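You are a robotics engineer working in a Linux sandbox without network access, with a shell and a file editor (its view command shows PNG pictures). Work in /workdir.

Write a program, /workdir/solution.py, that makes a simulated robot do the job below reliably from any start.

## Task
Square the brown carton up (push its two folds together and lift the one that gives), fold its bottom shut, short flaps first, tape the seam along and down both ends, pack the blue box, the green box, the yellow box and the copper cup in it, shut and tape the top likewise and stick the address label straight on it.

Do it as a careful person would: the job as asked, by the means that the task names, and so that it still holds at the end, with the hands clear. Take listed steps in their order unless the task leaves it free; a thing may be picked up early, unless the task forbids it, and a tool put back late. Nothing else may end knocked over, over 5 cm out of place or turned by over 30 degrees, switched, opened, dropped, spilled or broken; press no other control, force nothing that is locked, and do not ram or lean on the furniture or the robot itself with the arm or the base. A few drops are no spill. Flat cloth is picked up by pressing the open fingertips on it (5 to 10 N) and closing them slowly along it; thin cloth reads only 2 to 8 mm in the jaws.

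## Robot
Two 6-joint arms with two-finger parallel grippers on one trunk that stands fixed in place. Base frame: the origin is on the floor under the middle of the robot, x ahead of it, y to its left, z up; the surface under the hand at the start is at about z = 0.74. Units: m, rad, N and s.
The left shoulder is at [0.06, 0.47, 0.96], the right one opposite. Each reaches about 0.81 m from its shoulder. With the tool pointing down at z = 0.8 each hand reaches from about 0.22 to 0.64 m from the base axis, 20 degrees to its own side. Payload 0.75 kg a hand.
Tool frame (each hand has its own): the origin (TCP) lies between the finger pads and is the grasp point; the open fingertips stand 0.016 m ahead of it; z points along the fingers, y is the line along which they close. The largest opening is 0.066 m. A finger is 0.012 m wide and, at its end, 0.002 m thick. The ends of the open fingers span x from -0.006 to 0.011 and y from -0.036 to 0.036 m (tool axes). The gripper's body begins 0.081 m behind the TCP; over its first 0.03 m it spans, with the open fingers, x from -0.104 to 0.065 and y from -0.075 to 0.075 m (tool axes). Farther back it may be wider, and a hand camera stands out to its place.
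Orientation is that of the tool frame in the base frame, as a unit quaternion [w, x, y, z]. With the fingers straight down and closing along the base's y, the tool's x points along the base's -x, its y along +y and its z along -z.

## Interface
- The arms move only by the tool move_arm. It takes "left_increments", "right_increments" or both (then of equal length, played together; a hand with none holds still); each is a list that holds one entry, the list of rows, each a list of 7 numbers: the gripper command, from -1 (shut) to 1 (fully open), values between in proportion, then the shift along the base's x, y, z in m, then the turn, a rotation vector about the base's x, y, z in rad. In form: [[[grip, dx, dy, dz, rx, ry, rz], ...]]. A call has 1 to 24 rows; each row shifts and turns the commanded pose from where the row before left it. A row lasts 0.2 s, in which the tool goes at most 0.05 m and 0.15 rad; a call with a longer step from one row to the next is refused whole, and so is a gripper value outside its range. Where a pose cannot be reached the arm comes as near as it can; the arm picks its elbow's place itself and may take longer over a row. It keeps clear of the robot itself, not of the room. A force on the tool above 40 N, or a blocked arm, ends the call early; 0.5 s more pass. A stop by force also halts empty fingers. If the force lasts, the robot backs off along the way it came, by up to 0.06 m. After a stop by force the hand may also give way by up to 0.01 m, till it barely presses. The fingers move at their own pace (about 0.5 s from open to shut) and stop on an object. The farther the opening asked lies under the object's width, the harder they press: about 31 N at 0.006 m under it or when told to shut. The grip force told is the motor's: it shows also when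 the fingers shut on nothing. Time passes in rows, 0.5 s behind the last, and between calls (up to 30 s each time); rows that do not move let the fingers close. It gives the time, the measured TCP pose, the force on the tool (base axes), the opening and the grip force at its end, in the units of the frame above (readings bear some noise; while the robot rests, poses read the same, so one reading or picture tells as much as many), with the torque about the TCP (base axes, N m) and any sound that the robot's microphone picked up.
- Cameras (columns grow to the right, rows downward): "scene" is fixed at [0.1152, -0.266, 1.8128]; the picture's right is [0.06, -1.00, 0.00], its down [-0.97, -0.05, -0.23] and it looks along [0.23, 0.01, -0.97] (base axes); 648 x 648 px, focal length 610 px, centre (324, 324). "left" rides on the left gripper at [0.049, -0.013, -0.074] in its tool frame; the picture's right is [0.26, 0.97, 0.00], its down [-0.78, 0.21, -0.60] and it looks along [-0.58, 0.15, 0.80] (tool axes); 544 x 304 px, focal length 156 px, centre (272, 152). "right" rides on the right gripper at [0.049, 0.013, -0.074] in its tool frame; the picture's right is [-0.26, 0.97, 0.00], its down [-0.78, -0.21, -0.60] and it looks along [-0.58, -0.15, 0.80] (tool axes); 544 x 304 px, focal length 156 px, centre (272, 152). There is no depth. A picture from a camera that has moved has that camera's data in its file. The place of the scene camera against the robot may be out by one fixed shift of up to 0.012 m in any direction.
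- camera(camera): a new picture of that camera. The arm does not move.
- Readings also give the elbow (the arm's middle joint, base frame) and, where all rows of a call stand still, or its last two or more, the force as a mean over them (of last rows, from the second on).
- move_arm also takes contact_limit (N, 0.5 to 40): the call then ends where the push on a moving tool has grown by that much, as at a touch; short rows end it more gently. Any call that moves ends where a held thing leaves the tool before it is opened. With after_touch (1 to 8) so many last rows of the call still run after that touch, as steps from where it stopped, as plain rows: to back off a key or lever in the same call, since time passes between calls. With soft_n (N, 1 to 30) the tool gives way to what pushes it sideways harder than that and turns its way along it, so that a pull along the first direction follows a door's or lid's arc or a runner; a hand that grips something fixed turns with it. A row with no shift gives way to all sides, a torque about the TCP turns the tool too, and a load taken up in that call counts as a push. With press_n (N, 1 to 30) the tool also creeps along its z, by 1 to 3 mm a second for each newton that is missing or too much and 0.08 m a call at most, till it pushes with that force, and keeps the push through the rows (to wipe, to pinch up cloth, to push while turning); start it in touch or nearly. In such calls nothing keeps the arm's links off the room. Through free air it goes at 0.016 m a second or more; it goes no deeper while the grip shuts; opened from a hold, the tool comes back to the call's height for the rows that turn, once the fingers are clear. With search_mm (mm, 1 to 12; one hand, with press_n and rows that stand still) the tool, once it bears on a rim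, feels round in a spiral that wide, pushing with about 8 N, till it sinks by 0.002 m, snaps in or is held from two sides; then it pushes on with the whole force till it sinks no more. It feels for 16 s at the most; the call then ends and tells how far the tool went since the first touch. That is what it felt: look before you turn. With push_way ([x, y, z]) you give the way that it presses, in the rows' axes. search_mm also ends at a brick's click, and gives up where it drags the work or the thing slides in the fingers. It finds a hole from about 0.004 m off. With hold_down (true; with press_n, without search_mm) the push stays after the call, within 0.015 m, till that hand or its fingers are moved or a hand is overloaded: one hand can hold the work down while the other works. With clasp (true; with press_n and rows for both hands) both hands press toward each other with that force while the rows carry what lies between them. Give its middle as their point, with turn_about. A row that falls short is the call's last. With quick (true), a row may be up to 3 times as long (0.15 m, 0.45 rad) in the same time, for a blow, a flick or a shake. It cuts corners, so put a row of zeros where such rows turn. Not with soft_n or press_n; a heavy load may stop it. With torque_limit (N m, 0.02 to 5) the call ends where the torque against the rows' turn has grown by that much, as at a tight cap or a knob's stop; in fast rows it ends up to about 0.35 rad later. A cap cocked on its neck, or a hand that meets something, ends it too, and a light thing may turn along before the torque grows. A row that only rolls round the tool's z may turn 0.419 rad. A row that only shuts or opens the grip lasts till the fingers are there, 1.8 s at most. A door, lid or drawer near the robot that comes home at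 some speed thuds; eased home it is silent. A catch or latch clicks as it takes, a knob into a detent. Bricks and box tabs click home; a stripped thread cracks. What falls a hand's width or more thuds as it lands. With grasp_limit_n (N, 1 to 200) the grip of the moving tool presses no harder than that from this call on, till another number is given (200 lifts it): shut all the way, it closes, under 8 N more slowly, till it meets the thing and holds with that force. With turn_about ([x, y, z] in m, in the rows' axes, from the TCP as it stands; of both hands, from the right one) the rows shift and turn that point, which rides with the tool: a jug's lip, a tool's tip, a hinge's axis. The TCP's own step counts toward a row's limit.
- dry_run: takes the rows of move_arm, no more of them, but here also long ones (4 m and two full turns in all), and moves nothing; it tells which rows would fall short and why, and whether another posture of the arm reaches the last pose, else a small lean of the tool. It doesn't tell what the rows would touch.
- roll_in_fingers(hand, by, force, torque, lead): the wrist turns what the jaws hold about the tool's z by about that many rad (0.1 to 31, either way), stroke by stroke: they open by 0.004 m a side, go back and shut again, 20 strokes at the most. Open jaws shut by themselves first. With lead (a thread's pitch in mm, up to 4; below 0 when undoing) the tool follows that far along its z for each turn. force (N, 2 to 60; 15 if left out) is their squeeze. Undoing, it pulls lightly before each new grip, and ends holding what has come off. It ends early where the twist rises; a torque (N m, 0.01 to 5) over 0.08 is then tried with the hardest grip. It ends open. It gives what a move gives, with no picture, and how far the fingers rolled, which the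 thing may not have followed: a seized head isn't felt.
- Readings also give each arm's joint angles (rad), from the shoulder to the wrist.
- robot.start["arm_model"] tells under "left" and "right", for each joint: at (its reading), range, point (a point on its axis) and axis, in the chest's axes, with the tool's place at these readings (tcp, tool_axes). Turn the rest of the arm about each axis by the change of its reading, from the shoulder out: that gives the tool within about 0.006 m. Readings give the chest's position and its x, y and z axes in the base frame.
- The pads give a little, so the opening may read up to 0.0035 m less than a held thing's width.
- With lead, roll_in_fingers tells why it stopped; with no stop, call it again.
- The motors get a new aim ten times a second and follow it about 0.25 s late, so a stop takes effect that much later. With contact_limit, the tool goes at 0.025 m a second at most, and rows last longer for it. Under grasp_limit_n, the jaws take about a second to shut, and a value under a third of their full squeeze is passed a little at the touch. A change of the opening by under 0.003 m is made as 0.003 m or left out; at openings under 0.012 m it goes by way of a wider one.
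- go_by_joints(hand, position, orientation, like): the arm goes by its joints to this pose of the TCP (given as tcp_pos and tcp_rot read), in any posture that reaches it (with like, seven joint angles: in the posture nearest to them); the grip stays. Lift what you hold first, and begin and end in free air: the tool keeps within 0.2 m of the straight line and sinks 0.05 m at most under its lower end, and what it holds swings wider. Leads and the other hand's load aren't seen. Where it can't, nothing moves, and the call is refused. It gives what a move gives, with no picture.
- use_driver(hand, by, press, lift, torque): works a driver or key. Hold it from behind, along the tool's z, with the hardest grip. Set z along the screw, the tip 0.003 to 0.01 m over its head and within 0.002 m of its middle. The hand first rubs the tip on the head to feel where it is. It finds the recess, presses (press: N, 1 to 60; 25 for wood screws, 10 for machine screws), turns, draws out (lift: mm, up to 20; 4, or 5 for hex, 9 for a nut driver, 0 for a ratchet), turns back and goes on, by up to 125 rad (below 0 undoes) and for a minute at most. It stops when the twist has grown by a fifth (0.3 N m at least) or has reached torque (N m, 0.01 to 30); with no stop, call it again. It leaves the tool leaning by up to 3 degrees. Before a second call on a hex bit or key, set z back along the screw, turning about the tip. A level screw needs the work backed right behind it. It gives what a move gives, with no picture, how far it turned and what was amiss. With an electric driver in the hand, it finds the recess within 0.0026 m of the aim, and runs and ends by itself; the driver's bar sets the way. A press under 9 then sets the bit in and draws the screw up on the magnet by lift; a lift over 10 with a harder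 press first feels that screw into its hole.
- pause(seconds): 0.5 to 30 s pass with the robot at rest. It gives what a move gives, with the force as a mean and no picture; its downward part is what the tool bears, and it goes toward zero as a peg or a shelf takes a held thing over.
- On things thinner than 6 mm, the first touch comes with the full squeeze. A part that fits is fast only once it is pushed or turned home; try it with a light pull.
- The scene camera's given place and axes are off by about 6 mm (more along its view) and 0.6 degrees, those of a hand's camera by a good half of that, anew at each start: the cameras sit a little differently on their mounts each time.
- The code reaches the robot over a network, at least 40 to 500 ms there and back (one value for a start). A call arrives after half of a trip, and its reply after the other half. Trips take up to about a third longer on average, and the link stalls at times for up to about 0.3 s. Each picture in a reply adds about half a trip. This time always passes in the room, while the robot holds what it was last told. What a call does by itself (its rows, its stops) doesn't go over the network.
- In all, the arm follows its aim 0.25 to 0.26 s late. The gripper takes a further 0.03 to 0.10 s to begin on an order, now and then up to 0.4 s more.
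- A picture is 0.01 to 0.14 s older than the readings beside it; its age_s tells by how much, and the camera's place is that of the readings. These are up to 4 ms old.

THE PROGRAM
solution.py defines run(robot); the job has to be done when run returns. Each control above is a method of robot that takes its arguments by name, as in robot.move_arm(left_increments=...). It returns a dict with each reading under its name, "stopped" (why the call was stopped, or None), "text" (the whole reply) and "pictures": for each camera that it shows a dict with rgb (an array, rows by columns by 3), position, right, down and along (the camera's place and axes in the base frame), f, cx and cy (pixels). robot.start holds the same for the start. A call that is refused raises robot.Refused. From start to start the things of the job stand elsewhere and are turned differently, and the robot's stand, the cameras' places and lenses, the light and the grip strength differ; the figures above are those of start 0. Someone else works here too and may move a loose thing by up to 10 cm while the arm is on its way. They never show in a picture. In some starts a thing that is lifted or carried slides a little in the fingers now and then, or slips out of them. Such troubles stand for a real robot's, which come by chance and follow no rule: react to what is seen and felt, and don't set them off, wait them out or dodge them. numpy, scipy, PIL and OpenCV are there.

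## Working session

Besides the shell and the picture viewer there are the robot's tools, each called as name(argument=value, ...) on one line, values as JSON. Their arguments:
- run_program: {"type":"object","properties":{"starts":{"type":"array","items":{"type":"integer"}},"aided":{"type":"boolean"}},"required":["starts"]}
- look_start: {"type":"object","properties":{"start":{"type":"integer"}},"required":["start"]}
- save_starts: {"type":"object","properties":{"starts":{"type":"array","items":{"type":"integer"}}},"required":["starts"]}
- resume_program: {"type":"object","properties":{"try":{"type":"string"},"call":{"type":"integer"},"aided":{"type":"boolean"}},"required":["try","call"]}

Start 0 reads:
clock: 0.0
left_tcp_pos: [0.3529, 0.0294, 1.0125]
left_tcp_rot: [-0.004, 0.001, 1.0, 0.006]
left_wrist_force: [1.2, -1.9, 0.6]
left_moment: [0.07, 0.02, 0.01]
left_grip_width: 0.066
left_gripper_force: 0.1
left_joint angles: [0.984, 0.696, 0.0, 0.674, 0.002, 1.787, 0.981]
left_elbow: [0.192, 0.2719, 1.1519]
right_tcp_pos: [0.3871, -0.43, 0.9816]
right_tcp_rot: [-0.004, -0.001, 1.0, -0.001]
right_wrist_force: [-0.3, -0.9, 0.4]
right_moment: [0.0, 0.03, -0.03]
right_grip_width: 0.066
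right_gripper_force: 0.1
right_joint angles: [0.12, -0.056, 0.0, 1.902, 0.0, 1.306, 0.119]
right_elbow: [0.1021, -0.4647, 1.263]
chest position: [0.0, 0.0, 0.9601]
chest axes: [[1.0, 0.0, 0.0], [0.0, 1.0, 0.0], [0.0, 0.0, 1.0]]
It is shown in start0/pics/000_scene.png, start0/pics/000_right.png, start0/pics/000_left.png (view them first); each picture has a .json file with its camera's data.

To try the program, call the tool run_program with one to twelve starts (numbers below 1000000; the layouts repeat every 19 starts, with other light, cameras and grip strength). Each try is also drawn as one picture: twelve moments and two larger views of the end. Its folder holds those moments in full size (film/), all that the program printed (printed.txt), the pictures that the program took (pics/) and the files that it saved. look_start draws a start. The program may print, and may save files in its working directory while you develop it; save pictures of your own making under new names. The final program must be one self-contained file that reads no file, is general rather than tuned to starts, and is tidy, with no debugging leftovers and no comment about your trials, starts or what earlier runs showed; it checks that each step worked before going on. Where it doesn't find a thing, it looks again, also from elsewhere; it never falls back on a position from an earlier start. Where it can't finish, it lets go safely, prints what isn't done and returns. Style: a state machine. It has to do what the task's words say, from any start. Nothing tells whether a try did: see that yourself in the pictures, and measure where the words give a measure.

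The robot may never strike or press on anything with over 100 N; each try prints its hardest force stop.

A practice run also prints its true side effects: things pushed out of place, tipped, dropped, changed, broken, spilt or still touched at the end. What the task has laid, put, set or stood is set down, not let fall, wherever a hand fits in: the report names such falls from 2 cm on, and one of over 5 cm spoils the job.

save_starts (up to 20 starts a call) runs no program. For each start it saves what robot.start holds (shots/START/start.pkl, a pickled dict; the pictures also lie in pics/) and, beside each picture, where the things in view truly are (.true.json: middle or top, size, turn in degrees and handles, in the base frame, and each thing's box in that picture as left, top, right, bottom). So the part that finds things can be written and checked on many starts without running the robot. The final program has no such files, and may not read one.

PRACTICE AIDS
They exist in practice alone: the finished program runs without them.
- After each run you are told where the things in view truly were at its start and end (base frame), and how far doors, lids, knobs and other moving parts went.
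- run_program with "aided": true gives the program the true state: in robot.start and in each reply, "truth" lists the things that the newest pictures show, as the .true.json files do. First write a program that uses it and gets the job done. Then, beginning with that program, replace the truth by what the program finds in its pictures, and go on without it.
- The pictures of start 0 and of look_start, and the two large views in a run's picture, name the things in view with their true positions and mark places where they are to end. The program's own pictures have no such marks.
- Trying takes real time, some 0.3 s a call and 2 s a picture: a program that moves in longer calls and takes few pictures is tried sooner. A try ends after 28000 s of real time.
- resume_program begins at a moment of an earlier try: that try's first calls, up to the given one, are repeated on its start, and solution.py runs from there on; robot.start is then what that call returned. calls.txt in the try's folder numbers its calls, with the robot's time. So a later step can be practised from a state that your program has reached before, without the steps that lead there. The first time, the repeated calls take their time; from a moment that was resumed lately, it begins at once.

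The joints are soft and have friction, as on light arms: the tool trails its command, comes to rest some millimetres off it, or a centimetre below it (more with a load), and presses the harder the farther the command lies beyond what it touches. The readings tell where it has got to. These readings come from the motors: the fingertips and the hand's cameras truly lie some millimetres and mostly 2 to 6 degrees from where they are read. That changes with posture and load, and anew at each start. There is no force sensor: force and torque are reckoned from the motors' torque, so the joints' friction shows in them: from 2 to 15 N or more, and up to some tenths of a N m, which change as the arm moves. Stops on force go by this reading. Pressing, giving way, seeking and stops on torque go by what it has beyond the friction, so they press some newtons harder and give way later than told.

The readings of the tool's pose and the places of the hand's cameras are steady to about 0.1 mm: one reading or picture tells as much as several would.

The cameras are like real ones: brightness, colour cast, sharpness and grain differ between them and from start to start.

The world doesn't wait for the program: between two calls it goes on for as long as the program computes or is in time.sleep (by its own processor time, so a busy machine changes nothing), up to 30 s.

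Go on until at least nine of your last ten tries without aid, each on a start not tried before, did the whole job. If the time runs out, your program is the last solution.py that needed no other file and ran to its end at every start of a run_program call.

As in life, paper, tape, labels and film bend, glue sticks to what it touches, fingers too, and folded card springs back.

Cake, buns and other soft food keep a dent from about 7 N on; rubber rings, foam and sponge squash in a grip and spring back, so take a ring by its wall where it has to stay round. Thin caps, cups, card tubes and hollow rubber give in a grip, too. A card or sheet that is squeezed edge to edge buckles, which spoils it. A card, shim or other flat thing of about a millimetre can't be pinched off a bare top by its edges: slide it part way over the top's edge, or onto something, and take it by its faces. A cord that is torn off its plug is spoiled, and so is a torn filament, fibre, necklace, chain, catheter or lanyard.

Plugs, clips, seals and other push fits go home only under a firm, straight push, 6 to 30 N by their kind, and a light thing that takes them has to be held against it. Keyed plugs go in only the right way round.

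```bash
cd /workdir; ls -laR . | head -50; cat start0/pics/*.json; nproc; free -g; python3 -V
```

```text
.:
total 16
drwxr-xr-x  4 agent agent 4096 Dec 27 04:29 .
drwxr-xr-x 22 root  root  4096 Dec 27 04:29 ..
drwxr-xr-x  2 agent agent 4096 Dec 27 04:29 pics
drwxr-xr-x  3 agent agent 4096 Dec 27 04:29 start0

./pics:
total 8
drwxr-xr-x 2 agent agent 4096 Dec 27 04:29 .
drwxr-xr-x 4 agent agent 4096 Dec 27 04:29 ..

./start0:
total 12
drwxr-xr-x 3 agent agent 4096 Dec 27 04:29 .
drwxr-xr-x 4 agent agent 4096 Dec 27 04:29 ..
drwxr-xr-x 2 agent agent 4096 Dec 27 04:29 pics

./start0/pics:
total 1052
drwxr-xr-x 2 agent agent   4096 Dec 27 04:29 .
drwxr-xr-x 3 agent agent   4096 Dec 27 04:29 ..
-rw-r--r-- 1 agent agent    198 Jan  1  1970 000_left.json
-rw-r--r-- 1 agent agent 232999 Jan  1  1970 000_left.png
-rw-r--r-- 1 agent agent    199 Jan  1  1970 000_right.json
-rw-r--r-- 1 agent agent 265420 Jan  1  1970 000_right.png
-rw-r--r-- 1 agent agent    195 Jan  1  1970 000_scene.json
-rw-r--r-- 1 agent agent 554786 Jan  1  1970 000_scene.png
{"position": [0.3057, 0.0163, 1.0865], "right": [-0.2556, 0.9667, 0.0133], "down": [0.7809, 0.1982, 0.5923], "along": [0.5699, 0.1618, -0.8056], "f": 156.1, "cx": 272.0, "cy": 152.0, "age_s": 0.115}{"position": [0.3408, -0.4182, 1.0553], "right": [0.2534, 0.9674, -0.0033], "down": [0.7816, -0.2027, 0.5899], "along": [0.57, -0.1521, -0.8074], "f": 156.1, "cx": 272.0, "cy": 152.0, "age_s": 0.123}{"position": [0.1152, -0.266, 1.8128], "right": [0.0563, -0.9984, 0.0], "down": [-0.9714, -0.0547, -0.231], "along": [0.2306, 0.013, -0.973], "f": 609.7, "cx": 324.0, "cy": 324.0, "age_s": 0.121}2
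               total        used        free      shared  buff/cache   available
Mem:               3           0           3           0           0           3
Swap:              0           0           0
Python 3.13.15
```

View /workdir/start0/pics/000_scene.png

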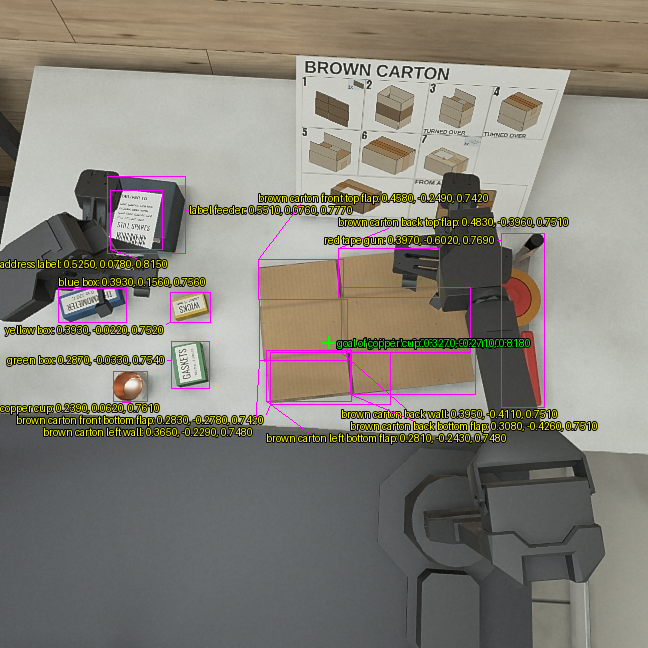

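View /workdir/start0/pics/000_left.png

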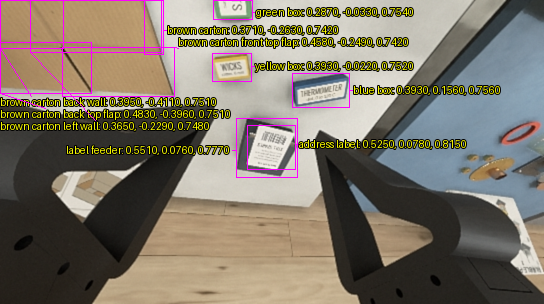

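View /workdir/start0/pics/000_right.png

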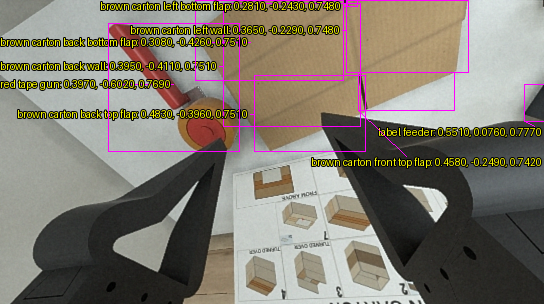

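save_starts(starts=[0,1,2,3,4,5,6,7,8,9,10,11,12,13,14,15,16,17,18])

```text
shots/0: start.pkl, pics/000_scene.true.json, pics/000_right.true.json, pics/000_left.true.json
shots/1: start.pkl, pics/000_scene.true.json, pics/000_right.true.json, pics/000_left.true.json
shots/2: start.pkl, pics/000_scene.true.json, pics/000_right.true.json, pics/000_left.true.json
shots/3: start.pkl, pics/000_scene.true.json, pics/000_right.true.json, pics/000_left.true.json
shots/4: start.pkl, pics/000_scene.true.json, pics/000_right.true.json, pics/000_left.true.json
shots/5: start.pkl, pics/000_scene.true.json, pics/000_right.true.json, pics/000_left.true.json
shots/6: start.pkl, pics/000_scene.true.json, pics/000_right.true.json, pics/000_left.true.json
shots/7: start.pkl, pics/000_scene.true.json, pics/000_right.true.json, pics/000_left.true.json
shots/8: start.pkl, pics/000_scene.true.json, pics/000_right.true.json, pics/000_left.true.json
shots/9: start.pkl, pics/000_scene.true.json, pics/000_right.true.json, pics/000_left.true.json
shots/10: start.pkl, pics/000_scene.true.json, pics/000_right.true.json, pics/000_left.true.json
shots/11: start.pkl, pics/000_scene.true.json, pics/000_right.true.json, pics/000_left.true.json
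shots/12: start.pkl, pics/000_scene.true.json, pics/000_right.true.json, pics/000_left.true.json
shots/13: start.pkl, pics/000_scene.true.json, pics/000_right.true.json, pics/000_left.true.json
shots/14: start.pkl, pics/000_scene.true.json, pics/000_right.true.json, pics/000_left.true.json
shots/15: start.pkl, pics/000_scene.true.json, pics/000_right.true.json, pics/000_left.true.json
shots/16: start.pkl, pics/000_scene.true.json, pics/000_right.true.json, pics/000_left.true.json
shots/17: start.pkl, pics/000_scene.true.json, pics/000_right.true.json, pics/000_left.true.json
shots/18: start.pkl, pics/000_scene.true.json, pics/000_right.true.json, pics/000_left.true.json
```

look_start(start=1)

```text
clock: 0.0
left_tcp_pos: [0.3257, 0.1396, 0.9979]
left_tcp_rot: [-0.003, 0.001, 1.0, 0.005]
left_wrist_force: [-0.5, 0.2, -1.2]
left_moment: [0.0, 0.02, 0.05]
left_grip_width: 0.0661
left_gripper_force: 0.1
left_joint angles: [0.894, 0.239, 0.0, 1.463, 0.0, 1.452, 0.892]
left_elbow: [0.1411, 0.3692, 1.2369]
right_tcp_pos: [0.3191, -0.154, 1.0645]
right_tcp_rot: [-0.003, -0.001, 1.0, -0.004]
right_wrist_force: [1.2, -0.3, 0.0]
right_moment: [-0.04, 0.01, -0.01]
right_grip_width: 0.0661
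right_gripper_force: 0.1
right_joint angles: [0.885, 0.178, 0.0, 1.328, -0.002, 1.646, 0.883]
right_elbow: [0.131, -0.384, 1.245]
chest position: [0.0, -0.0001, 0.9599]
chest axes: [[1.0, -0.0002, 0.0], [0.0002, 1.0, 0.0], [0.0, 0.0, 1.0]]
pictures: runs/002_start1/pics/000_scene.png, runs/002_start1/pics/000_right.png, runs/002_start1/pics/000_left.png
```

```bash
cd /workdir; ls shots/0 shots/0/pics; cat shots/0/pics/000_scene.true.json; python3 -c "
import pickle
s=pickle.load(open('shots/0/start.pkl','rb'))
for k,v in s.items():
    if k!='pictures': print(k, v)
for k,v in s['pictures'].items(): print(k, {a:(b if a!='rgb' else b.shape) for a,b in v.items()})
"
```

```text
shots/0:
pics
start.pkl

shots/0/pics:
000_left.json
000_left.png
000_left.true.json
000_right.json
000_right.png
000_right.true.json
000_scene.json
000_scene.png
000_scene.true.json
{"time_s": 0.0, "things": [{"name": "brown carton", "centre": [0.371, -0.263, 0.742], "size": [0.22, 0.101, 0.004], "yaw": -81.0, "tilt": 0, "foot_top_z": [0.74, 0.743]}, {"name": "blue box", "centre": [0.393, 0.156, 0.756], "size": [0.105, 0.042, 0.032], "yaw": 113.0, "tilt": 0, "foot_top_z": [0.74, 0.772], "box": [58, 288, 126, 322]}, {"name": "brown carton inside", "top": [0.327, -0.271, 0.818], "size": [0.208, 0.138], "yaw": -81.0}, {"name": "green box", "centre": [0.287, -0.033, 0.754], "size": [0.07, 0.052, 0.028], "yaw": 15.0, "tilt": 0, "foot_top_z": [0.74, 0.768], "box": [171, 341, 209, 388]}, {"name": "yellow box", "centre": [0.393, -0.022, 0.752], "size": [0.06, 0.036, 0.024], "yaw": 109.0, "tilt": 0, "foot_top_z": [0.74, 0.764], "box": [170, 292, 210, 322]}, {"name": "copper cup", "centre": [0.239, 0.062, 0.761], "size": [0.052, 0.051, 0.042], "yaw": 165.0, "tilt": 0, "foot_top_z": [0.74, 0.782], "box": [113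, 371, 147, 401]}, {"name": "address label", "centre": [0.525, 0.078, 0.815], "size": [0.076, 0.114, 0.0], "yaw": -94.0, "tilt": 0, "foot_top_z": [0.814, 0.816], "box": [110, 190, 162, 249]}, {"name": "brown carton back wall", "centre": [0.395, -0.411, 0.751], "moves": "turns", "axis": [-0.99, -0.16, 0.0], "pivot": [0.413, -0.519, 0.749], "now": 178.0, "shut_open": [90.0, 0.0], "box": [341, 287, 470, 352]}, {"name": "brown carton back bottom flap", "centre": [0.308, -0.426, 0.751], "handles": [[0.284, -0.466, 0.751]], "moves": "turns", "axis": [0.16, -0.99, 0.0], "pivot": [0.345, -0.419, 0.751], "now": 0.0, "shut_open": [90.0, 0.0], "box": [350, 339, 475, 394]}, {"name": "brown carton back top flap", "centre": [0.483, -0.396, 0.751], "handles": [[0.512, -0.391, 0.751]], "moves": "turns", "axis": [-0.16, 0.99, 0.0], "pivot": [0.445, -0.403, 0.751], "now": 0.0, "shut_open": [90.0, 0.0], "box": [338, 248, 439, 297]}, {"name": "red tape gun", "centre": [0.397, -0.602, 0.769], "size": [0.307, 0.125, 0.058], "yaw": 6.0, "tilt": 0, "foot_top_z": [0.74, 0.798], "handles": [[0.306, -0.628, 0.769]], "box": [501, 233, 544, 407]}, {"name": "brown carton front bottom flap", "centre": [0.283, -0.278, 0.742], "handles": [[0.248, -0.248, 0.742]], "moves": "turns", "axis": [-0.16, 0.99, 0.0], "pivot": [0.321, -0.271, 0.742], "now": 0.0, "shut_open": [90.0, 0.0], "box": [270, 352, 390, 404]}, {"name": "label feeder", "centre": [0.551, 0.076, 0.777], "size": [0.12, 0.118, 0.075], "yaw": -94.0, "tilt": 0, "foot_top_z": [0.74, 0.815], "box": [107, 176, 185, 253]}, {"name": "brown carton front top flap", "centre": [0.458, -0.249, 0.742], "handles": [[0.488, -0.244, 0.742]], "moves": "turns", "axis": [0.16, -0.99, 0.0], "pivot": [0.421, -0.255, 0.742], "now": 0.0, "shut_open": [90.0, 0.0], "box":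 [258, 259, 343, 299]}, {"name": "brown carton left wall", "centre": [0.365, -0.229, 0.748], "moves": "turns", "axis": [-0.99, -0.16, 0.0], "pivot": [0.377, -0.303, 0.749], "now": 2.0, "shut_open": [90.0, 0.0], "box": [259, 299, 347, 360]}, {"name": "brown carton left bottom flap", "centre": [0.281, -0.243, 0.748], "handles": [[0.256, -0.271, 0.749]], "moves": "turns", "axis": [0.16, -0.99, 0.03], "pivot": [0.319, -0.236, 0.748], "now": 0.0, "shut_open": [90.0, 0.0], "box": [266, 350, 351, 401]}]}stopped None
text clock: 0.0
left_tcp_pos: [0.3529, 0.0294, 1.0125]
left_tcp_rot: [-0.004, 0.001, 1.0, 0.006]
left_wrist_force: [1.2, -1.9, 0.6]
left_moment: [0.07, 0.02, 0.01]
left_grip_width: 0.066
left_gripper_force: 0.1
left_joint angles: [0.984, 0.696, 0.0, 0.674, 0.002, 1.787, 0.981]
left_elbow: [0.192, 0.2719, 1.1519]
right_tcp_pos: [0.3871, -0.43, 0.9816]
right_tcp_rot: [-0.004, -0.001, 1.0, -0.001]
right_wrist_force: [-0.3, -0.9, 0.4]
right_moment: [0.0, 0.03, -0.03]
right_grip_width: 0.066
right_gripper_force: 0.1
right_joint angles: [0.12, -0.056, 0.0, 1.902, 0.0, 1.306, 0.119]
right_elbow: [0.1021, -0.4647, 1.263]
chest position: [0.0, 0.0, 0.9601]
chest axes: [[1.0, 0.0, 0.0], [0.0, 1.0, 0.0], [0.0, 0.0, 1.0]]
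clock 0.0
left_tcp_pos [0.3529, 0.0294, 1.0125]
left_tcp_rot [-0.004, 0.001, 1.0, 0.006]
left_wrist_force [1.2, -1.9, 0.6]
left_moment [0.07, 0.02, 0.01]
left_grip_width 0.066
left_gripper_force 0.1
left_joint angles [0.984, 0.696, 0.0, 0.674, 0.002, 1.787, 0.981]
left_elbow [0.192, 0.2719, 1.1519]
right_tcp_pos [0.3871, -0.43, 0.9816]
right_tcp_rot [-0.004, -0.001, 1.0, -0.001]
right_wrist_force [-0.3, -0.9, 0.4]
right_moment [0.0, 0.03, -0.03]
right_grip_width 0.066
right_gripper_force 0.1
right_joint angles [0.12, -0.056, 0.0, 1.902, 0.0, 1.306, 0.119]
right_elbow [0.1021, -0.4647, 1.263]
chest position [0.0, 0.0, 0.9601]
chest axes [[1.0, 0.0, 0.0], [0.0, 1.0, 0.0], [0.0, 0.0, 1.0]]
arm_model {'left': {'at': [0.98367, 0.69604, 0.00017, 0.673, 0.00105, 1.78704, 0.98157], 'range': [[-3.05433, 3.05433], [-1.81514, 1.22173], [0.0, 0.0], [0.03491, 3.10669], [-3.05433, 3.05433], [-1.8326, 2.19911], [-3.05433, 3.05433]], 'point': [[0.06, 0.47, -0.048], [0.06, 0.47, 0.0], [0.06, 0.47, 0.0], [0.1919, 0.2718, 0.192], [0.3004, 0.1087, 0.2321], [0.3547, 0.0271, 0.2521], [0.3538, 0.0283, 0.1474]], 'axis': [[0.0, 0.0, -1.0], [0.8325, 0.554, 0.0], [0.0, 0.0, 0.0], [0.8325, 0.554, 0.0], [-0.5428, 0.8157, -0.2003], [0.8326, 0.5538, -0.0011], [0.009, -0.0116, 0.9999]], 'slides': [False, False, False, False, False, False, False], 'tcp': [0.353, 0.0294, 0.0524], 'tool_axes': [[-1.0, 0.0015, 0.0082], [0.0016, 0.9999, 0.0116], [-0.0082, 0.0116, -0.9999]]}, 'right': {'at': [0.12113, -0.0555, 0.0, 1.90189, 0.00035, 1.30516, 0.11886], 'range': [[-3.05433, 3.05433], [-1.81514, 1.22173], [0.0, 0.0], [0.03491, 3.10669], [-3.05433, 3.05433], [-1.8326, 2.19911], [-3.05433, 3.05433]], 'point': [[0.06, -0.47, -0.0481], [0.06, -0.47, 0.0], [0.06, -0.47, 0.0], [0.1025, -0.4648, 0.3028], [0.2935, -0.4416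, 0.2484], [0.3891, -0.4299, 0.2212], [0.388, -0.43, 0.1165]], 'axis': [[0.0, 0.0, 1.0], [-0.1208, 0.9927, 0.0], [0.0, 0.0, 0.0], [-0.1208, 0.9927, 0.0], [0.9552, 0.1163, -0.2721], [-0.1208, 0.9927, 0.0003], [-0.0099, -0.0009, -1.0]], 'slides': [False, False, False, False, False, False, False], 'tcp': [0.3872, -0.4301, 0.0215], 'tool_axes': [[-1.0, -0.0015, 0.0091], [-0.0015, 1.0, -0.0009], [-0.0091, -0.0009, -1.0]]}}
scene {'position': array([ 0.1152, -0.266 ,  1.8128]), 'right': array([ 0.0563, -0.9984,  0.    ]), 'down': array([-0.9714, -0.0547, -0.231 ]), 'along': array([ 0.2306,  0.013 , -0.973 ]), 'f': 609.7, 'cx': 324.0, 'cy': 324.0, 'age_s': 0.121, 'rgb': (648, 648, 3)}
right {'position': array([ 0.3408, -0.4182,  1.0553]), 'right': array([ 0.2534,  0.9674, -0.0033]), 'down': array([ 0.7816, -0.2027,  0.5899]), 'along': array([ 0.57  , -0.1521, -0.8074]), 'f': 156.1, 'cx': 272.0, 'cy': 152.0, 'age_s': 0.123, 'rgb': (304, 544, 3)}
left {'position': array([0.3057, 0.0163, 1.0865]), 'right': array([-0.2556,  0.9667,  0.0133]), 'down': array([0.7809, 0.1982, 0.5923]), 'along': array([ 0.5699,  0.1618, -0.8056]), 'f': 156.1, 'cx': 272.0, 'cy': 152.0, 'age_s': 0.115, 'rgb': (304, 544, 3)}
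```

View /workdir/runs/002_start1/pics/000_scene.png

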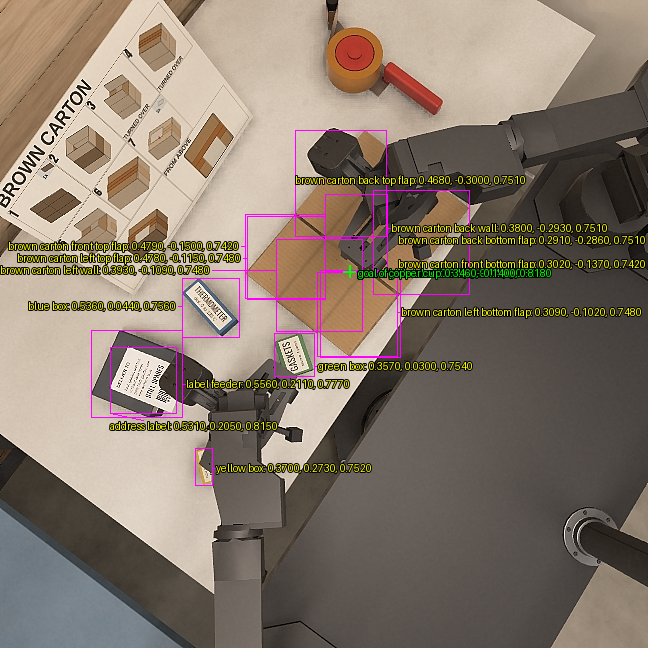

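```bash
cd /workdir; mkdir -p tools view; cat > tools/mont.py <<'E'
import sys, pickle, numpy as np, cv2
from PIL import Image
def mont(ims, cols, scale=1.0):
    ims=[cv2.resize(i,None,fx=scale,fy=scale,interpolation=cv2.INTER_AREA if scale<1 else cv2.INTER_CUBIC) for i in ims]
    h=max(i.shape[0] for i in ims); w=max(i.shape[1] for i in ims)
    rows=(len(ims)+cols-1)//cols
    M=np.zeros((rows*h,cols*w,3),np.uint8)
    for k,i in enumerate(ims):
        M[k//cols*h:k//cols*h+i.shape[0],k%cols*w:k%cols*w+i.shape[1]]=i
    return M
if __name__=='__main__':
    out=sys.argv[1]; cols=int(sys.argv[2]); sc=float(sys.argv[3])
    ims=[np.array(Image.open(f).convert('RGB')) for f in sys.argv[4:]]
    Image.fromarray(mont(ims,cols,sc)).save(out)
E
python3 tools/mont.py view/a.png 3 0.8 shots/{0,1,2,3,4,5,6,7,8}/pics/000_scene.png
python3 tools/mont.py view/b.png 4 0.7 shots/{9,10,11,12,13,14,15,16,17,18}/pics/000_scene.png
python3 - <<'E'
import json,pickle
for s in range(19):
    T={}
    for c in ['scene','left','right']:
        for t in json.load(open(f'shots/{s}/pics/000_{c}.true.json'))['things']: T[t['name']]=t
    p=pickle.load(open(f'shots/{s}/start.pkl','rb'))
    sc=p['pictures']['scene']
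    print('---',s,'cam',sc['position'],sc['along'],sc['f'],sc['rgb'].shape, p['left_tcp_pos'],p['right_tcp_pos'])
    for n,t in T.items():
        if 'size' in t: print('   ',n,t.get('centre',t.get('top')),t['size'],t['yaw'],t.get('handles',''))
E
python3 -c "import mujoco" ; pip list 2>/dev/null
```

```text
--- 0 cam [ 0.1152 -0.266   1.8128] [ 0.2306  0.013  -0.973 ] 609.7 (648, 648, 3) [0.3529, 0.0294, 1.0125] [0.3871, -0.43, 0.9816]
    brown carton [0.371, -0.263, 0.742] [0.22, 0.101, 0.004] -81.0 
    blue box [0.393, 0.156, 0.756] [0.105, 0.042, 0.032] 113.0 
    brown carton inside [0.327, -0.271, 0.818] [0.208, 0.138] -81.0 
    green box [0.287, -0.033, 0.754] [0.07, 0.052, 0.028] 15.0 
    yellow box [0.393, -0.022, 0.752] [0.06, 0.036, 0.024] 109.0 
    copper cup [0.239, 0.062, 0.761] [0.052, 0.051, 0.042] 165.0 
    address label [0.525, 0.078, 0.815] [0.076, 0.114, 0.0] -94.0 
    red tape gun [0.397, -0.602, 0.769] [0.307, 0.125, 0.058] 6.0 [[0.306, -0.628, 0.769]]
    label feeder [0.551, 0.076, 0.777] [0.12, 0.118, 0.075] -94.0 
--- 1 cam [0.2652 0.0692 1.7532] [ 0.0797 -0.1163 -0.99  ] 549.3 (648, 648, 3) [0.3257, 0.1396, 0.9979] [0.3191, -0.154, 1.0645]
    brown carton [0.391, -0.144, 0.742] [0.22, 0.101, 0.004] -94.0 
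    blue box [0.536, 0.044, 0.756] [0.105, 0.042, 0.032] 167.0 
    brown carton inside [0.346, -0.14, 0.818] [0.208, 0.138] -94.0 
    green box [0.357, 0.03, 0.754] [0.07, 0.052, 0.028] -36.0 
    yellow box [0.37, 0.273, 0.752] [0.06, 0.036, 0.024] 140.0 
    copper cup [0.389, 0.16, 0.761] [0.052, 0.051, 0.042] -117.0 
    address label [0.531, 0.205, 0.815] [0.076, 0.114, 0.0] -77.0 
    label feeder [0.556, 0.211, 0.777] [0.12, 0.118, 0.075] -77.0 
--- 2 cam [0.2539 0.0763 1.7696] [ 0.1492 -0.1837 -0.9716] 625.4 (648, 648, 3) [0.3299, 0.1284, 0.9835] [0.3339, -0.1185, 1.0489]
    brown carton [0.42, -0.125, 0.742] [0.22, 0.101, 0.004] -90.0 
    blue box [0.539, 0.047, 0.756] [0.105, 0.042, 0.032] -13.0 
    brown carton inside [0.375, -0.125, 0.818] [0.208, 0.138] -90.0 
    green box [0.354, 0.036, 0.754] [0.07, 0.052, 0.028] -15.0 
    yellow box [0.414, 0.164, 0.752] [0.06, 0.036, 0.024] -107.0 
    copper cup [0.351, 0.262, 0.761] [0.052, 0.051, 0.042] -135.0 
    address label [0.52, 0.185, 0.815] [0.076, 0.114, 0.0] -90.0 
    label feeder [0.546, 0.185, 0.777] [0.12, 0.118, 0.075] -90.0 
--- 3 cam [ 0.0878 -0.2968  1.698 ] [ 0.2744  0.2656 -0.9242] 623.0 (648, 648, 3) [0.3393, 0.1019, 0.9949] [0.3753, -0.1842, 0.9949]
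    brown carton [0.371, -0.148, 0.742] [0.22, 0.101, 0.004] -79.0 
    blue box [0.496, 0.051, 0.756] [0.105, 0.042, 0.032] -140.0 
    brown carton inside [0.327, -0.157, 0.818] [0.208, 0.138] -79.0 
    green box [0.275, 0.03, 0.754] [0.07, 0.052, 0.028] 141.0 
    yellow box [0.396, 0.179, 0.752] [0.06, 0.036, 0.024] -1.0 
    copper cup [0.271, 0.133, 0.761] [0.052, 0.051, 0.042] -138.0 
    address label [0.504, 0.215, 0.815] [0.076, 0.114, 0.0] -77.0 
    label feeder [0.529, 0.221, 0.777] [0.12, 0.118, 0.075] -77.0 
--- 4 cam [ 0.0957 -0.0941  1.7331] [ 0.227   0.0789 -0.9707] 577.8 (648, 648, 3) [0.3413, 0.0946, 1.0157] [0.3184, -0.1549, 1.0378]
    brown carton [0.329, -0.165, 0.742] [0.22, 0.101, 0.004] -85.0 
    blue box [0.546, -0.085, 0.756] [0.105, 0.042, 0.032] -82.0 
    brown carton inside [0.285, -0.169, 0.818] [0.208, 0.138] -85.0 
    green box [0.438, 0.057, 0.754] [0.07, 0.052, 0.028] 76.0 
    yellow box [0.325, 0.272, 0.752] [0.06, 0.036, 0.024] 68.0 
    copper cup [0.283, 0.028, 0.761] [0.052, 0.051, 0.042] -85.0 
    address label [0.563, 0.154, 0.815] [0.076, 0.114, 0.0] -69.0 
    label feeder [0.587, 0.163, 0.777] [0.12, 0.118, 0.075] -69.0 
--- 5 cam [-0.0151 -0.0554  2.0892] [ 0.2782  0.0517 -0.9591] 890.2 (648, 648, 3) [0.3073, 0.1756, 1.0713] [0.3274, -0.1352, 1.0521]
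    brown carton [0.388, -0.102, 0.742] [0.22, 0.101, 0.004] -83.0 
    blue box [0.302, 0.337, 0.756] [0.105, 0.042, 0.032] -96.0 
    brown carton inside [0.343, -0.107, 0.818] [0.208, 0.138] -83.0 
    green box [0.367, 0.07, 0.754] [0.07, 0.052, 0.028] 172.0 
    yellow box [0.415, 0.248, 0.752] [0.06, 0.036, 0.024] -93.0 
    copper cup [0.297, 0.196, 0.761] [0.052, 0.051, 0.042] -71.0 
    address label [0.52, 0.185, 0.815] [0.076, 0.114, 0.0] -56.0 
    label feeder [0.541, 0.199, 0.777] [0.12, 0.118, 0.075] -56.0 
--- 6 cam [0.0457 0.1565 1.7082] [ 0.3571 -0.1534 -0.9214] 697.0 (648, 648, 3) [0.3623, 0.2089, 1.0017] [0.3376, -0.1058, 0.9782]
    brown carton [0.404, -0.076, 0.742] [0.22, 0.101, 0.004] -85.0 
    blue box [0.508, 0.161, 0.756] [0.105, 0.042, 0.032] -2.0 
    brown carton inside [0.359, -0.08, 0.818] [0.208, 0.138] -85.0 
    green box [0.279, 0.096, 0.754] [0.07, 0.052, 0.028] -139.0 
    yellow box [0.394, 0.172, 0.752] [0.06, 0.036, 0.024] 152.0 
    copper cup [0.222, 0.193, 0.761] [0.052, 0.051, 0.042] -90.0 
    address label [0.4, 0.306, 0.815] [0.076, 0.114, 0.0] -93.0 
    label feeder [0.426, 0.305, 0.777] [0.12, 0.118, 0.075] -93.0 
--- 7 cam [0.0842 0.0283 2.1265] [ 0.2197 -0.0575 -0.9739] 852.0 (648, 648, 3) [0.3488, 0.0591, 0.973] [0.3588, -0.2151, 1.0684]
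    brown carton [0.378, -0.188, 0.742] [0.22, 0.101, 0.004] -98.0 
    blue box [0.615, -0.047, 0.756] [0.105, 0.042, 0.032] -94.0 
    brown carton inside [0.334, -0.182, 0.818] [0.208, 0.138] -98.0 
    green box [0.524, 0.226, 0.754] [0.07, 0.052, 0.028] 71.0 
    yellow box [0.277, 0.112, 0.752] [0.06, 0.036, 0.024] -110.0 
    copper cup [0.335, 0.193, 0.761] [0.052, 0.051, 0.042] 165.0 
    address label [0.414, 0.024, 0.815] [0.076, 0.114, 0.0] -56.0 
    label feeder [0.435, 0.039, 0.777] [0.12, 0.118, 0.075] -56.0 
--- 8 cam [-0.0088 -0.051   1.7226] [ 0.352  -0.0179 -0.9358] 722.9 (648, 648, 3) [0.3834, 0.1672, 0.9891] [0.328, -0.132, 0.9951]
    brown carton [0.37, -0.125, 0.742] [0.22, 0.101, 0.004] -90.0 
    blue box [0.53, 0.05, 0.756] [0.105, 0.042, 0.032] -163.0 
    brown carton inside [0.325, -0.125, 0.818] [0.208, 0.138] -90.0 
    green box [0.344, 0.05, 0.754] [0.07, 0.052, 0.028] -70.0 
    yellow box [0.251, 0.037, 0.752] [0.06, 0.036, 0.024] 107.0 
    copper cup [0.315, 0.197, 0.761] [0.052, 0.051, 0.042] -57.0 
    address label [0.47, 0.185, 0.815] [0.076, 0.114, 0.0] -90.0 
    label feeder [0.496, 0.185, 0.777] [0.12, 0.118, 0.075] -90.0 
--- 9 cam [0.097  0.4066 1.547 ] [ 0.1874 -0.4919 -0.8502] 771.9 (648, 648, 3) [0.4257, 0.2638, 0.9826] [0.2757, -0.0902, 1.0733]
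    brown carton [0.333, -0.102, 0.742] [0.22, 0.101, 0.004] -105.0 
    blue box [0.419, 0.099, 0.756] [0.105, 0.042, 0.032] 110.0 
    brown carton inside [0.29, -0.091, 0.818] [0.208, 0.138] -105.0 
    green box [0.287, 0.105, 0.754] [0.07, 0.052, 0.028] -121.0 
    yellow box [0.427, 0.227, 0.752] [0.06, 0.036, 0.024] 97.0 
    copper cup [0.311, 0.212, 0.761] [0.052, 0.051, 0.042] -137.0 
    address label [0.541, 0.191, 0.815] [0.076, 0.114, 0.0] -101.0 
    label feeder [0.566, 0.186, 0.777] [0.12, 0.118, 0.075] -101.0 
--- 10 cam [ 0.0068 -0.1472  1.7204] [ 0.3597  0.0629 -0.9309] 787.3 (648, 648, 3) [0.2634, 0.1229, 1.0741] [0.3179, -0.1559, 1.0393]
    blue box [0.52, 0.035, 0.756] [0.105, 0.042, 0.032] -175.0 
    brown carton inside [0.325, -0.125, 0.818] [0.208, 0.138] -90.0 
    green box [0.258, 0.043, 0.754] [0.07, 0.052, 0.028] -105.0 
    yellow box [0.422, 0.041, 0.752] [0.06, 0.036, 0.024] 67.0 
    copper cup [0.274, 0.194, 0.761] [0.052, 0.051, 0.042] -23.0 
    address label [0.47, 0.185, 0.815] [0.076, 0.114, 0.0] -90.0 
    label feeder [0.496, 0.185, 0.777] [0.12, 0.118, 0.075] -90.0 
--- 11 cam [-0.0887 -0.172   2.0446] [ 0.3353  0.1469 -0.9306] 787.5 (648, 648, 3) [0.374, 0.1872, 1.0179] [0.3378, -0.1084, 1.0268]
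    blue box [0.467, 0.103, 0.756] [0.105, 0.042, 0.032] 11.0 
    brown carton inside [0.291, -0.113, 0.818] [0.208, 0.138] -60.0 
    green box [0.312, 0.284, 0.754] [0.07, 0.052, 0.028] 156.0 
    yellow box [0.325, 0.145, 0.752] [0.06, 0.036, 0.024] 127.0 
    copper cup [0.24, 0.16, 0.761] [0.052, 0.051, 0.042] -77.0 
    address label [0.443, 0.242, 0.815] [0.076, 0.114, 0.0] -108.0 
    label feeder [0.468, 0.234, 0.777] [0.12, 0.118, 0.075] -108.0 
--- 12 cam [ 0.1822 -0.2155  1.7189] [ 0.159   0.0569 -0.9856] 654.3 (648, 648, 3) [0.3483, 0.0606, 0.9855] [0.3686, -0.31, 0.9947]
    brown carton [0.324, -0.21, 0.742] [0.22, 0.101, 0.004] -83.0 
    blue box [0.406, -0.032, 0.756] [0.105, 0.042, 0.032] -15.0 
    brown carton inside [0.28, -0.216, 0.818] [0.208, 0.138] -83.0 
    green box [0.276, -0.026, 0.754] [0.07, 0.052, 0.028] 15.0 
    yellow box [0.541, -0.006, 0.752] [0.06, 0.036, 0.024] -147.0 
    copper cup [0.266, 0.07, 0.761] [0.052, 0.051, 0.042] -95.0 
    address label [0.438, 0.145, 0.815] [0.076, 0.114, 0.0] -76.0 
    label feeder [0.464, 0.151, 0.777] [0.12, 0.118, 0.075] -76.0 
--- 13 cam [0.0297 0.0246 2.1037] [ 0.2581 -0.0636 -0.964 ] 890.2 (648, 648, 3) [0.3412, 0.0953, 0.9768] [0.325, -0.1403, 1.0289]
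    blue box [0.489, 0.068, 0.756] [0.105, 0.042, 0.032] -162.0 
    brown carton inside [0.39, -0.129, 0.818] [0.208, 0.138] -124.0 
    green box [0.244, -0.055, 0.754] [0.07, 0.052, 0.028] 152.0 
    yellow box [0.297, 0.113, 0.752] [0.06, 0.036, 0.024] 99.0 
    copper cup [0.374, 0.088, 0.761] [0.052, 0.051, 0.042] 60.0 
    address label [0.489, 0.192, 0.815] [0.076, 0.114, 0.0] -78.0 
    label feeder [0.514, 0.197, 0.777] [0.12, 0.118, 0.075] -78.0 
--- 14 cam [ 0.0497 -0.0872  1.7914] [ 0.3096 -0.0447 -0.9498] 756.4 (648, 648, 3) [0.3415, 0.0932, 1.0282] [0.3465, -0.235, 1.051]
    brown carton [0.335, -0.159, 0.742] [0.22, 0.101, 0.004] -84.0 
    blue box [0.512, 0.009, 0.756] [0.105, 0.042, 0.032] -86.0 
    brown carton inside [0.291, -0.163, 0.818] [0.208, 0.138] -84.0 
    green box [0.403, 0.06, 0.754] [0.07, 0.052, 0.028] -164.0 
    yellow box [0.307, 0.078, 0.752] [0.06, 0.036, 0.024] 20.0 
    copper cup [0.438, 0.188, 0.761] [0.052, 0.051, 0.042] -155.0 
    address label [0.541, 0.169, 0.815] [0.076, 0.114, 0.0] -101.0 
    label feeder [0.567, 0.164, 0.777] [0.12, 0.118, 0.075] -101.0 
--- 15 cam [0.1058 0.2117 1.6979] [ 0.2428 -0.2559 -0.9357] 615.6 (648, 648, 3) [0.454, 0.2923, 0.9719] [0.2747, -0.093, 1.0605]
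    brown carton [0.34, -0.086, 0.742] [0.22, 0.101, 0.004] -80.0 
    blue box [0.519, 0.067, 0.756] [0.105, 0.042, 0.032] -102.0 
    brown carton inside [0.296, -0.094, 0.818] [0.208, 0.138] -80.0 
    green box [0.366, 0.306, 0.754] [0.07, 0.052, 0.028] -122.0 
    yellow box [0.42, 0.118, 0.752] [0.06, 0.036, 0.024] 38.0 
    copper cup [0.288, 0.179, 0.761] [0.052, 0.051, 0.042] -69.0 
    address label [0.478, 0.239, 0.815] [0.076, 0.114, 0.0] -90.0 
    label feeder [0.504, 0.239, 0.777] [0.12, 0.118, 0.075] -90.0 
--- 16 cam [-0.0315  0.1054  2.2708] [ 0.3296 -0.1406 -0.9336] 890.2 (648, 648, 3) [0.3718, 0.6551, 0.9954] [0.3712, -0.3176, 1.0467]
    blue box [0.597, -0.031, 0.756] [0.105, 0.042, 0.032] -68.0 
    brown carton inside [0.491, -0.229, 0.818] [0.208, 0.138] -99.0 
    green box [0.387, 0.153, 0.754] [0.07, 0.052, 0.028] 134.0 
    yellow box [0.431, -0.036, 0.752] [0.06, 0.036, 0.024] -155.0 
    copper cup [0.341, 0.011, 0.761] [0.052, 0.051, 0.042] -29.0 
    address label [0.577, 0.134, 0.815] [0.076, 0.114, 0.0] -88.0 
    red gasket [0.475, 0.8, 0.745] [0.079, 0.079, 0.01] -90.0 
    sight glass [0.475, 0.93, 0.775] [0.075, 0.075, 0.07] -90.0 
--- 17 cam [ 0.1777 -0.0739  1.7625] [ 0.1568  0.0086 -0.9876] 696.8 (648, 648, 3) [0.3338, 0.1178, 1.0367] [0.3164, -0.1597, 1.0457]
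    blue box [0.534, -0.036, 0.756] [0.105, 0.042, 0.032] 88.0 
    brown carton inside [0.332, -0.145, 0.818] [0.208, 0.138] -119.0 
    green box [0.267, 0.164, 0.754] [0.07, 0.052, 0.028] -38.0 
    yellow box [0.43, 0.132, 0.752] [0.06, 0.036, 0.024] 121.0 
    copper cup [0.444, 0.046, 0.761] [0.052, 0.051, 0.042] -86.0 
    address label [0.531, 0.14, 0.815] [0.076, 0.114, 0.0] -93.0 
    label feeder [0.557, 0.139, 0.777] [0.12, 0.118, 0.075] -93.0 
    leaflet [0.678, -0.172, 0.873] [0.42, 0.193, 0.265] -93.0 
--- 18 cam [0.1835 0.0799 1.8229] [ 0.1049 -0.0652 -0.9923] 571.1 (648, 648, 3) [0.3469, 0.0714, 1.0021] [0.3416, -0.2408, 1.0096]
    brown carton [0.41, -0.181, 0.742] [0.22, 0.101, 0.004] -74.0 
    blue box [0.433, 0.034, 0.756] [0.105, 0.042, 0.032] 6.0 
    brown carton inside [0.367, -0.193, 0.818] [0.208, 0.138] -74.0 
    green box [0.275, 0.01, 0.754] [0.07, 0.052, 0.028] -62.0 
    yellow box [0.267, 0.239, 0.752] [0.06, 0.036, 0.024] 38.0 
    copper cup [0.285, 0.116, 0.761] [0.052, 0.051, 0.042] 110.0 
    address label [0.464, 0.165, 0.815] [0.076, 0.114, 0.0] -109.0 
    label feeder [0.489, 0.157, 0.777] [0.12, 0.118, 0.075] -109.0 
```

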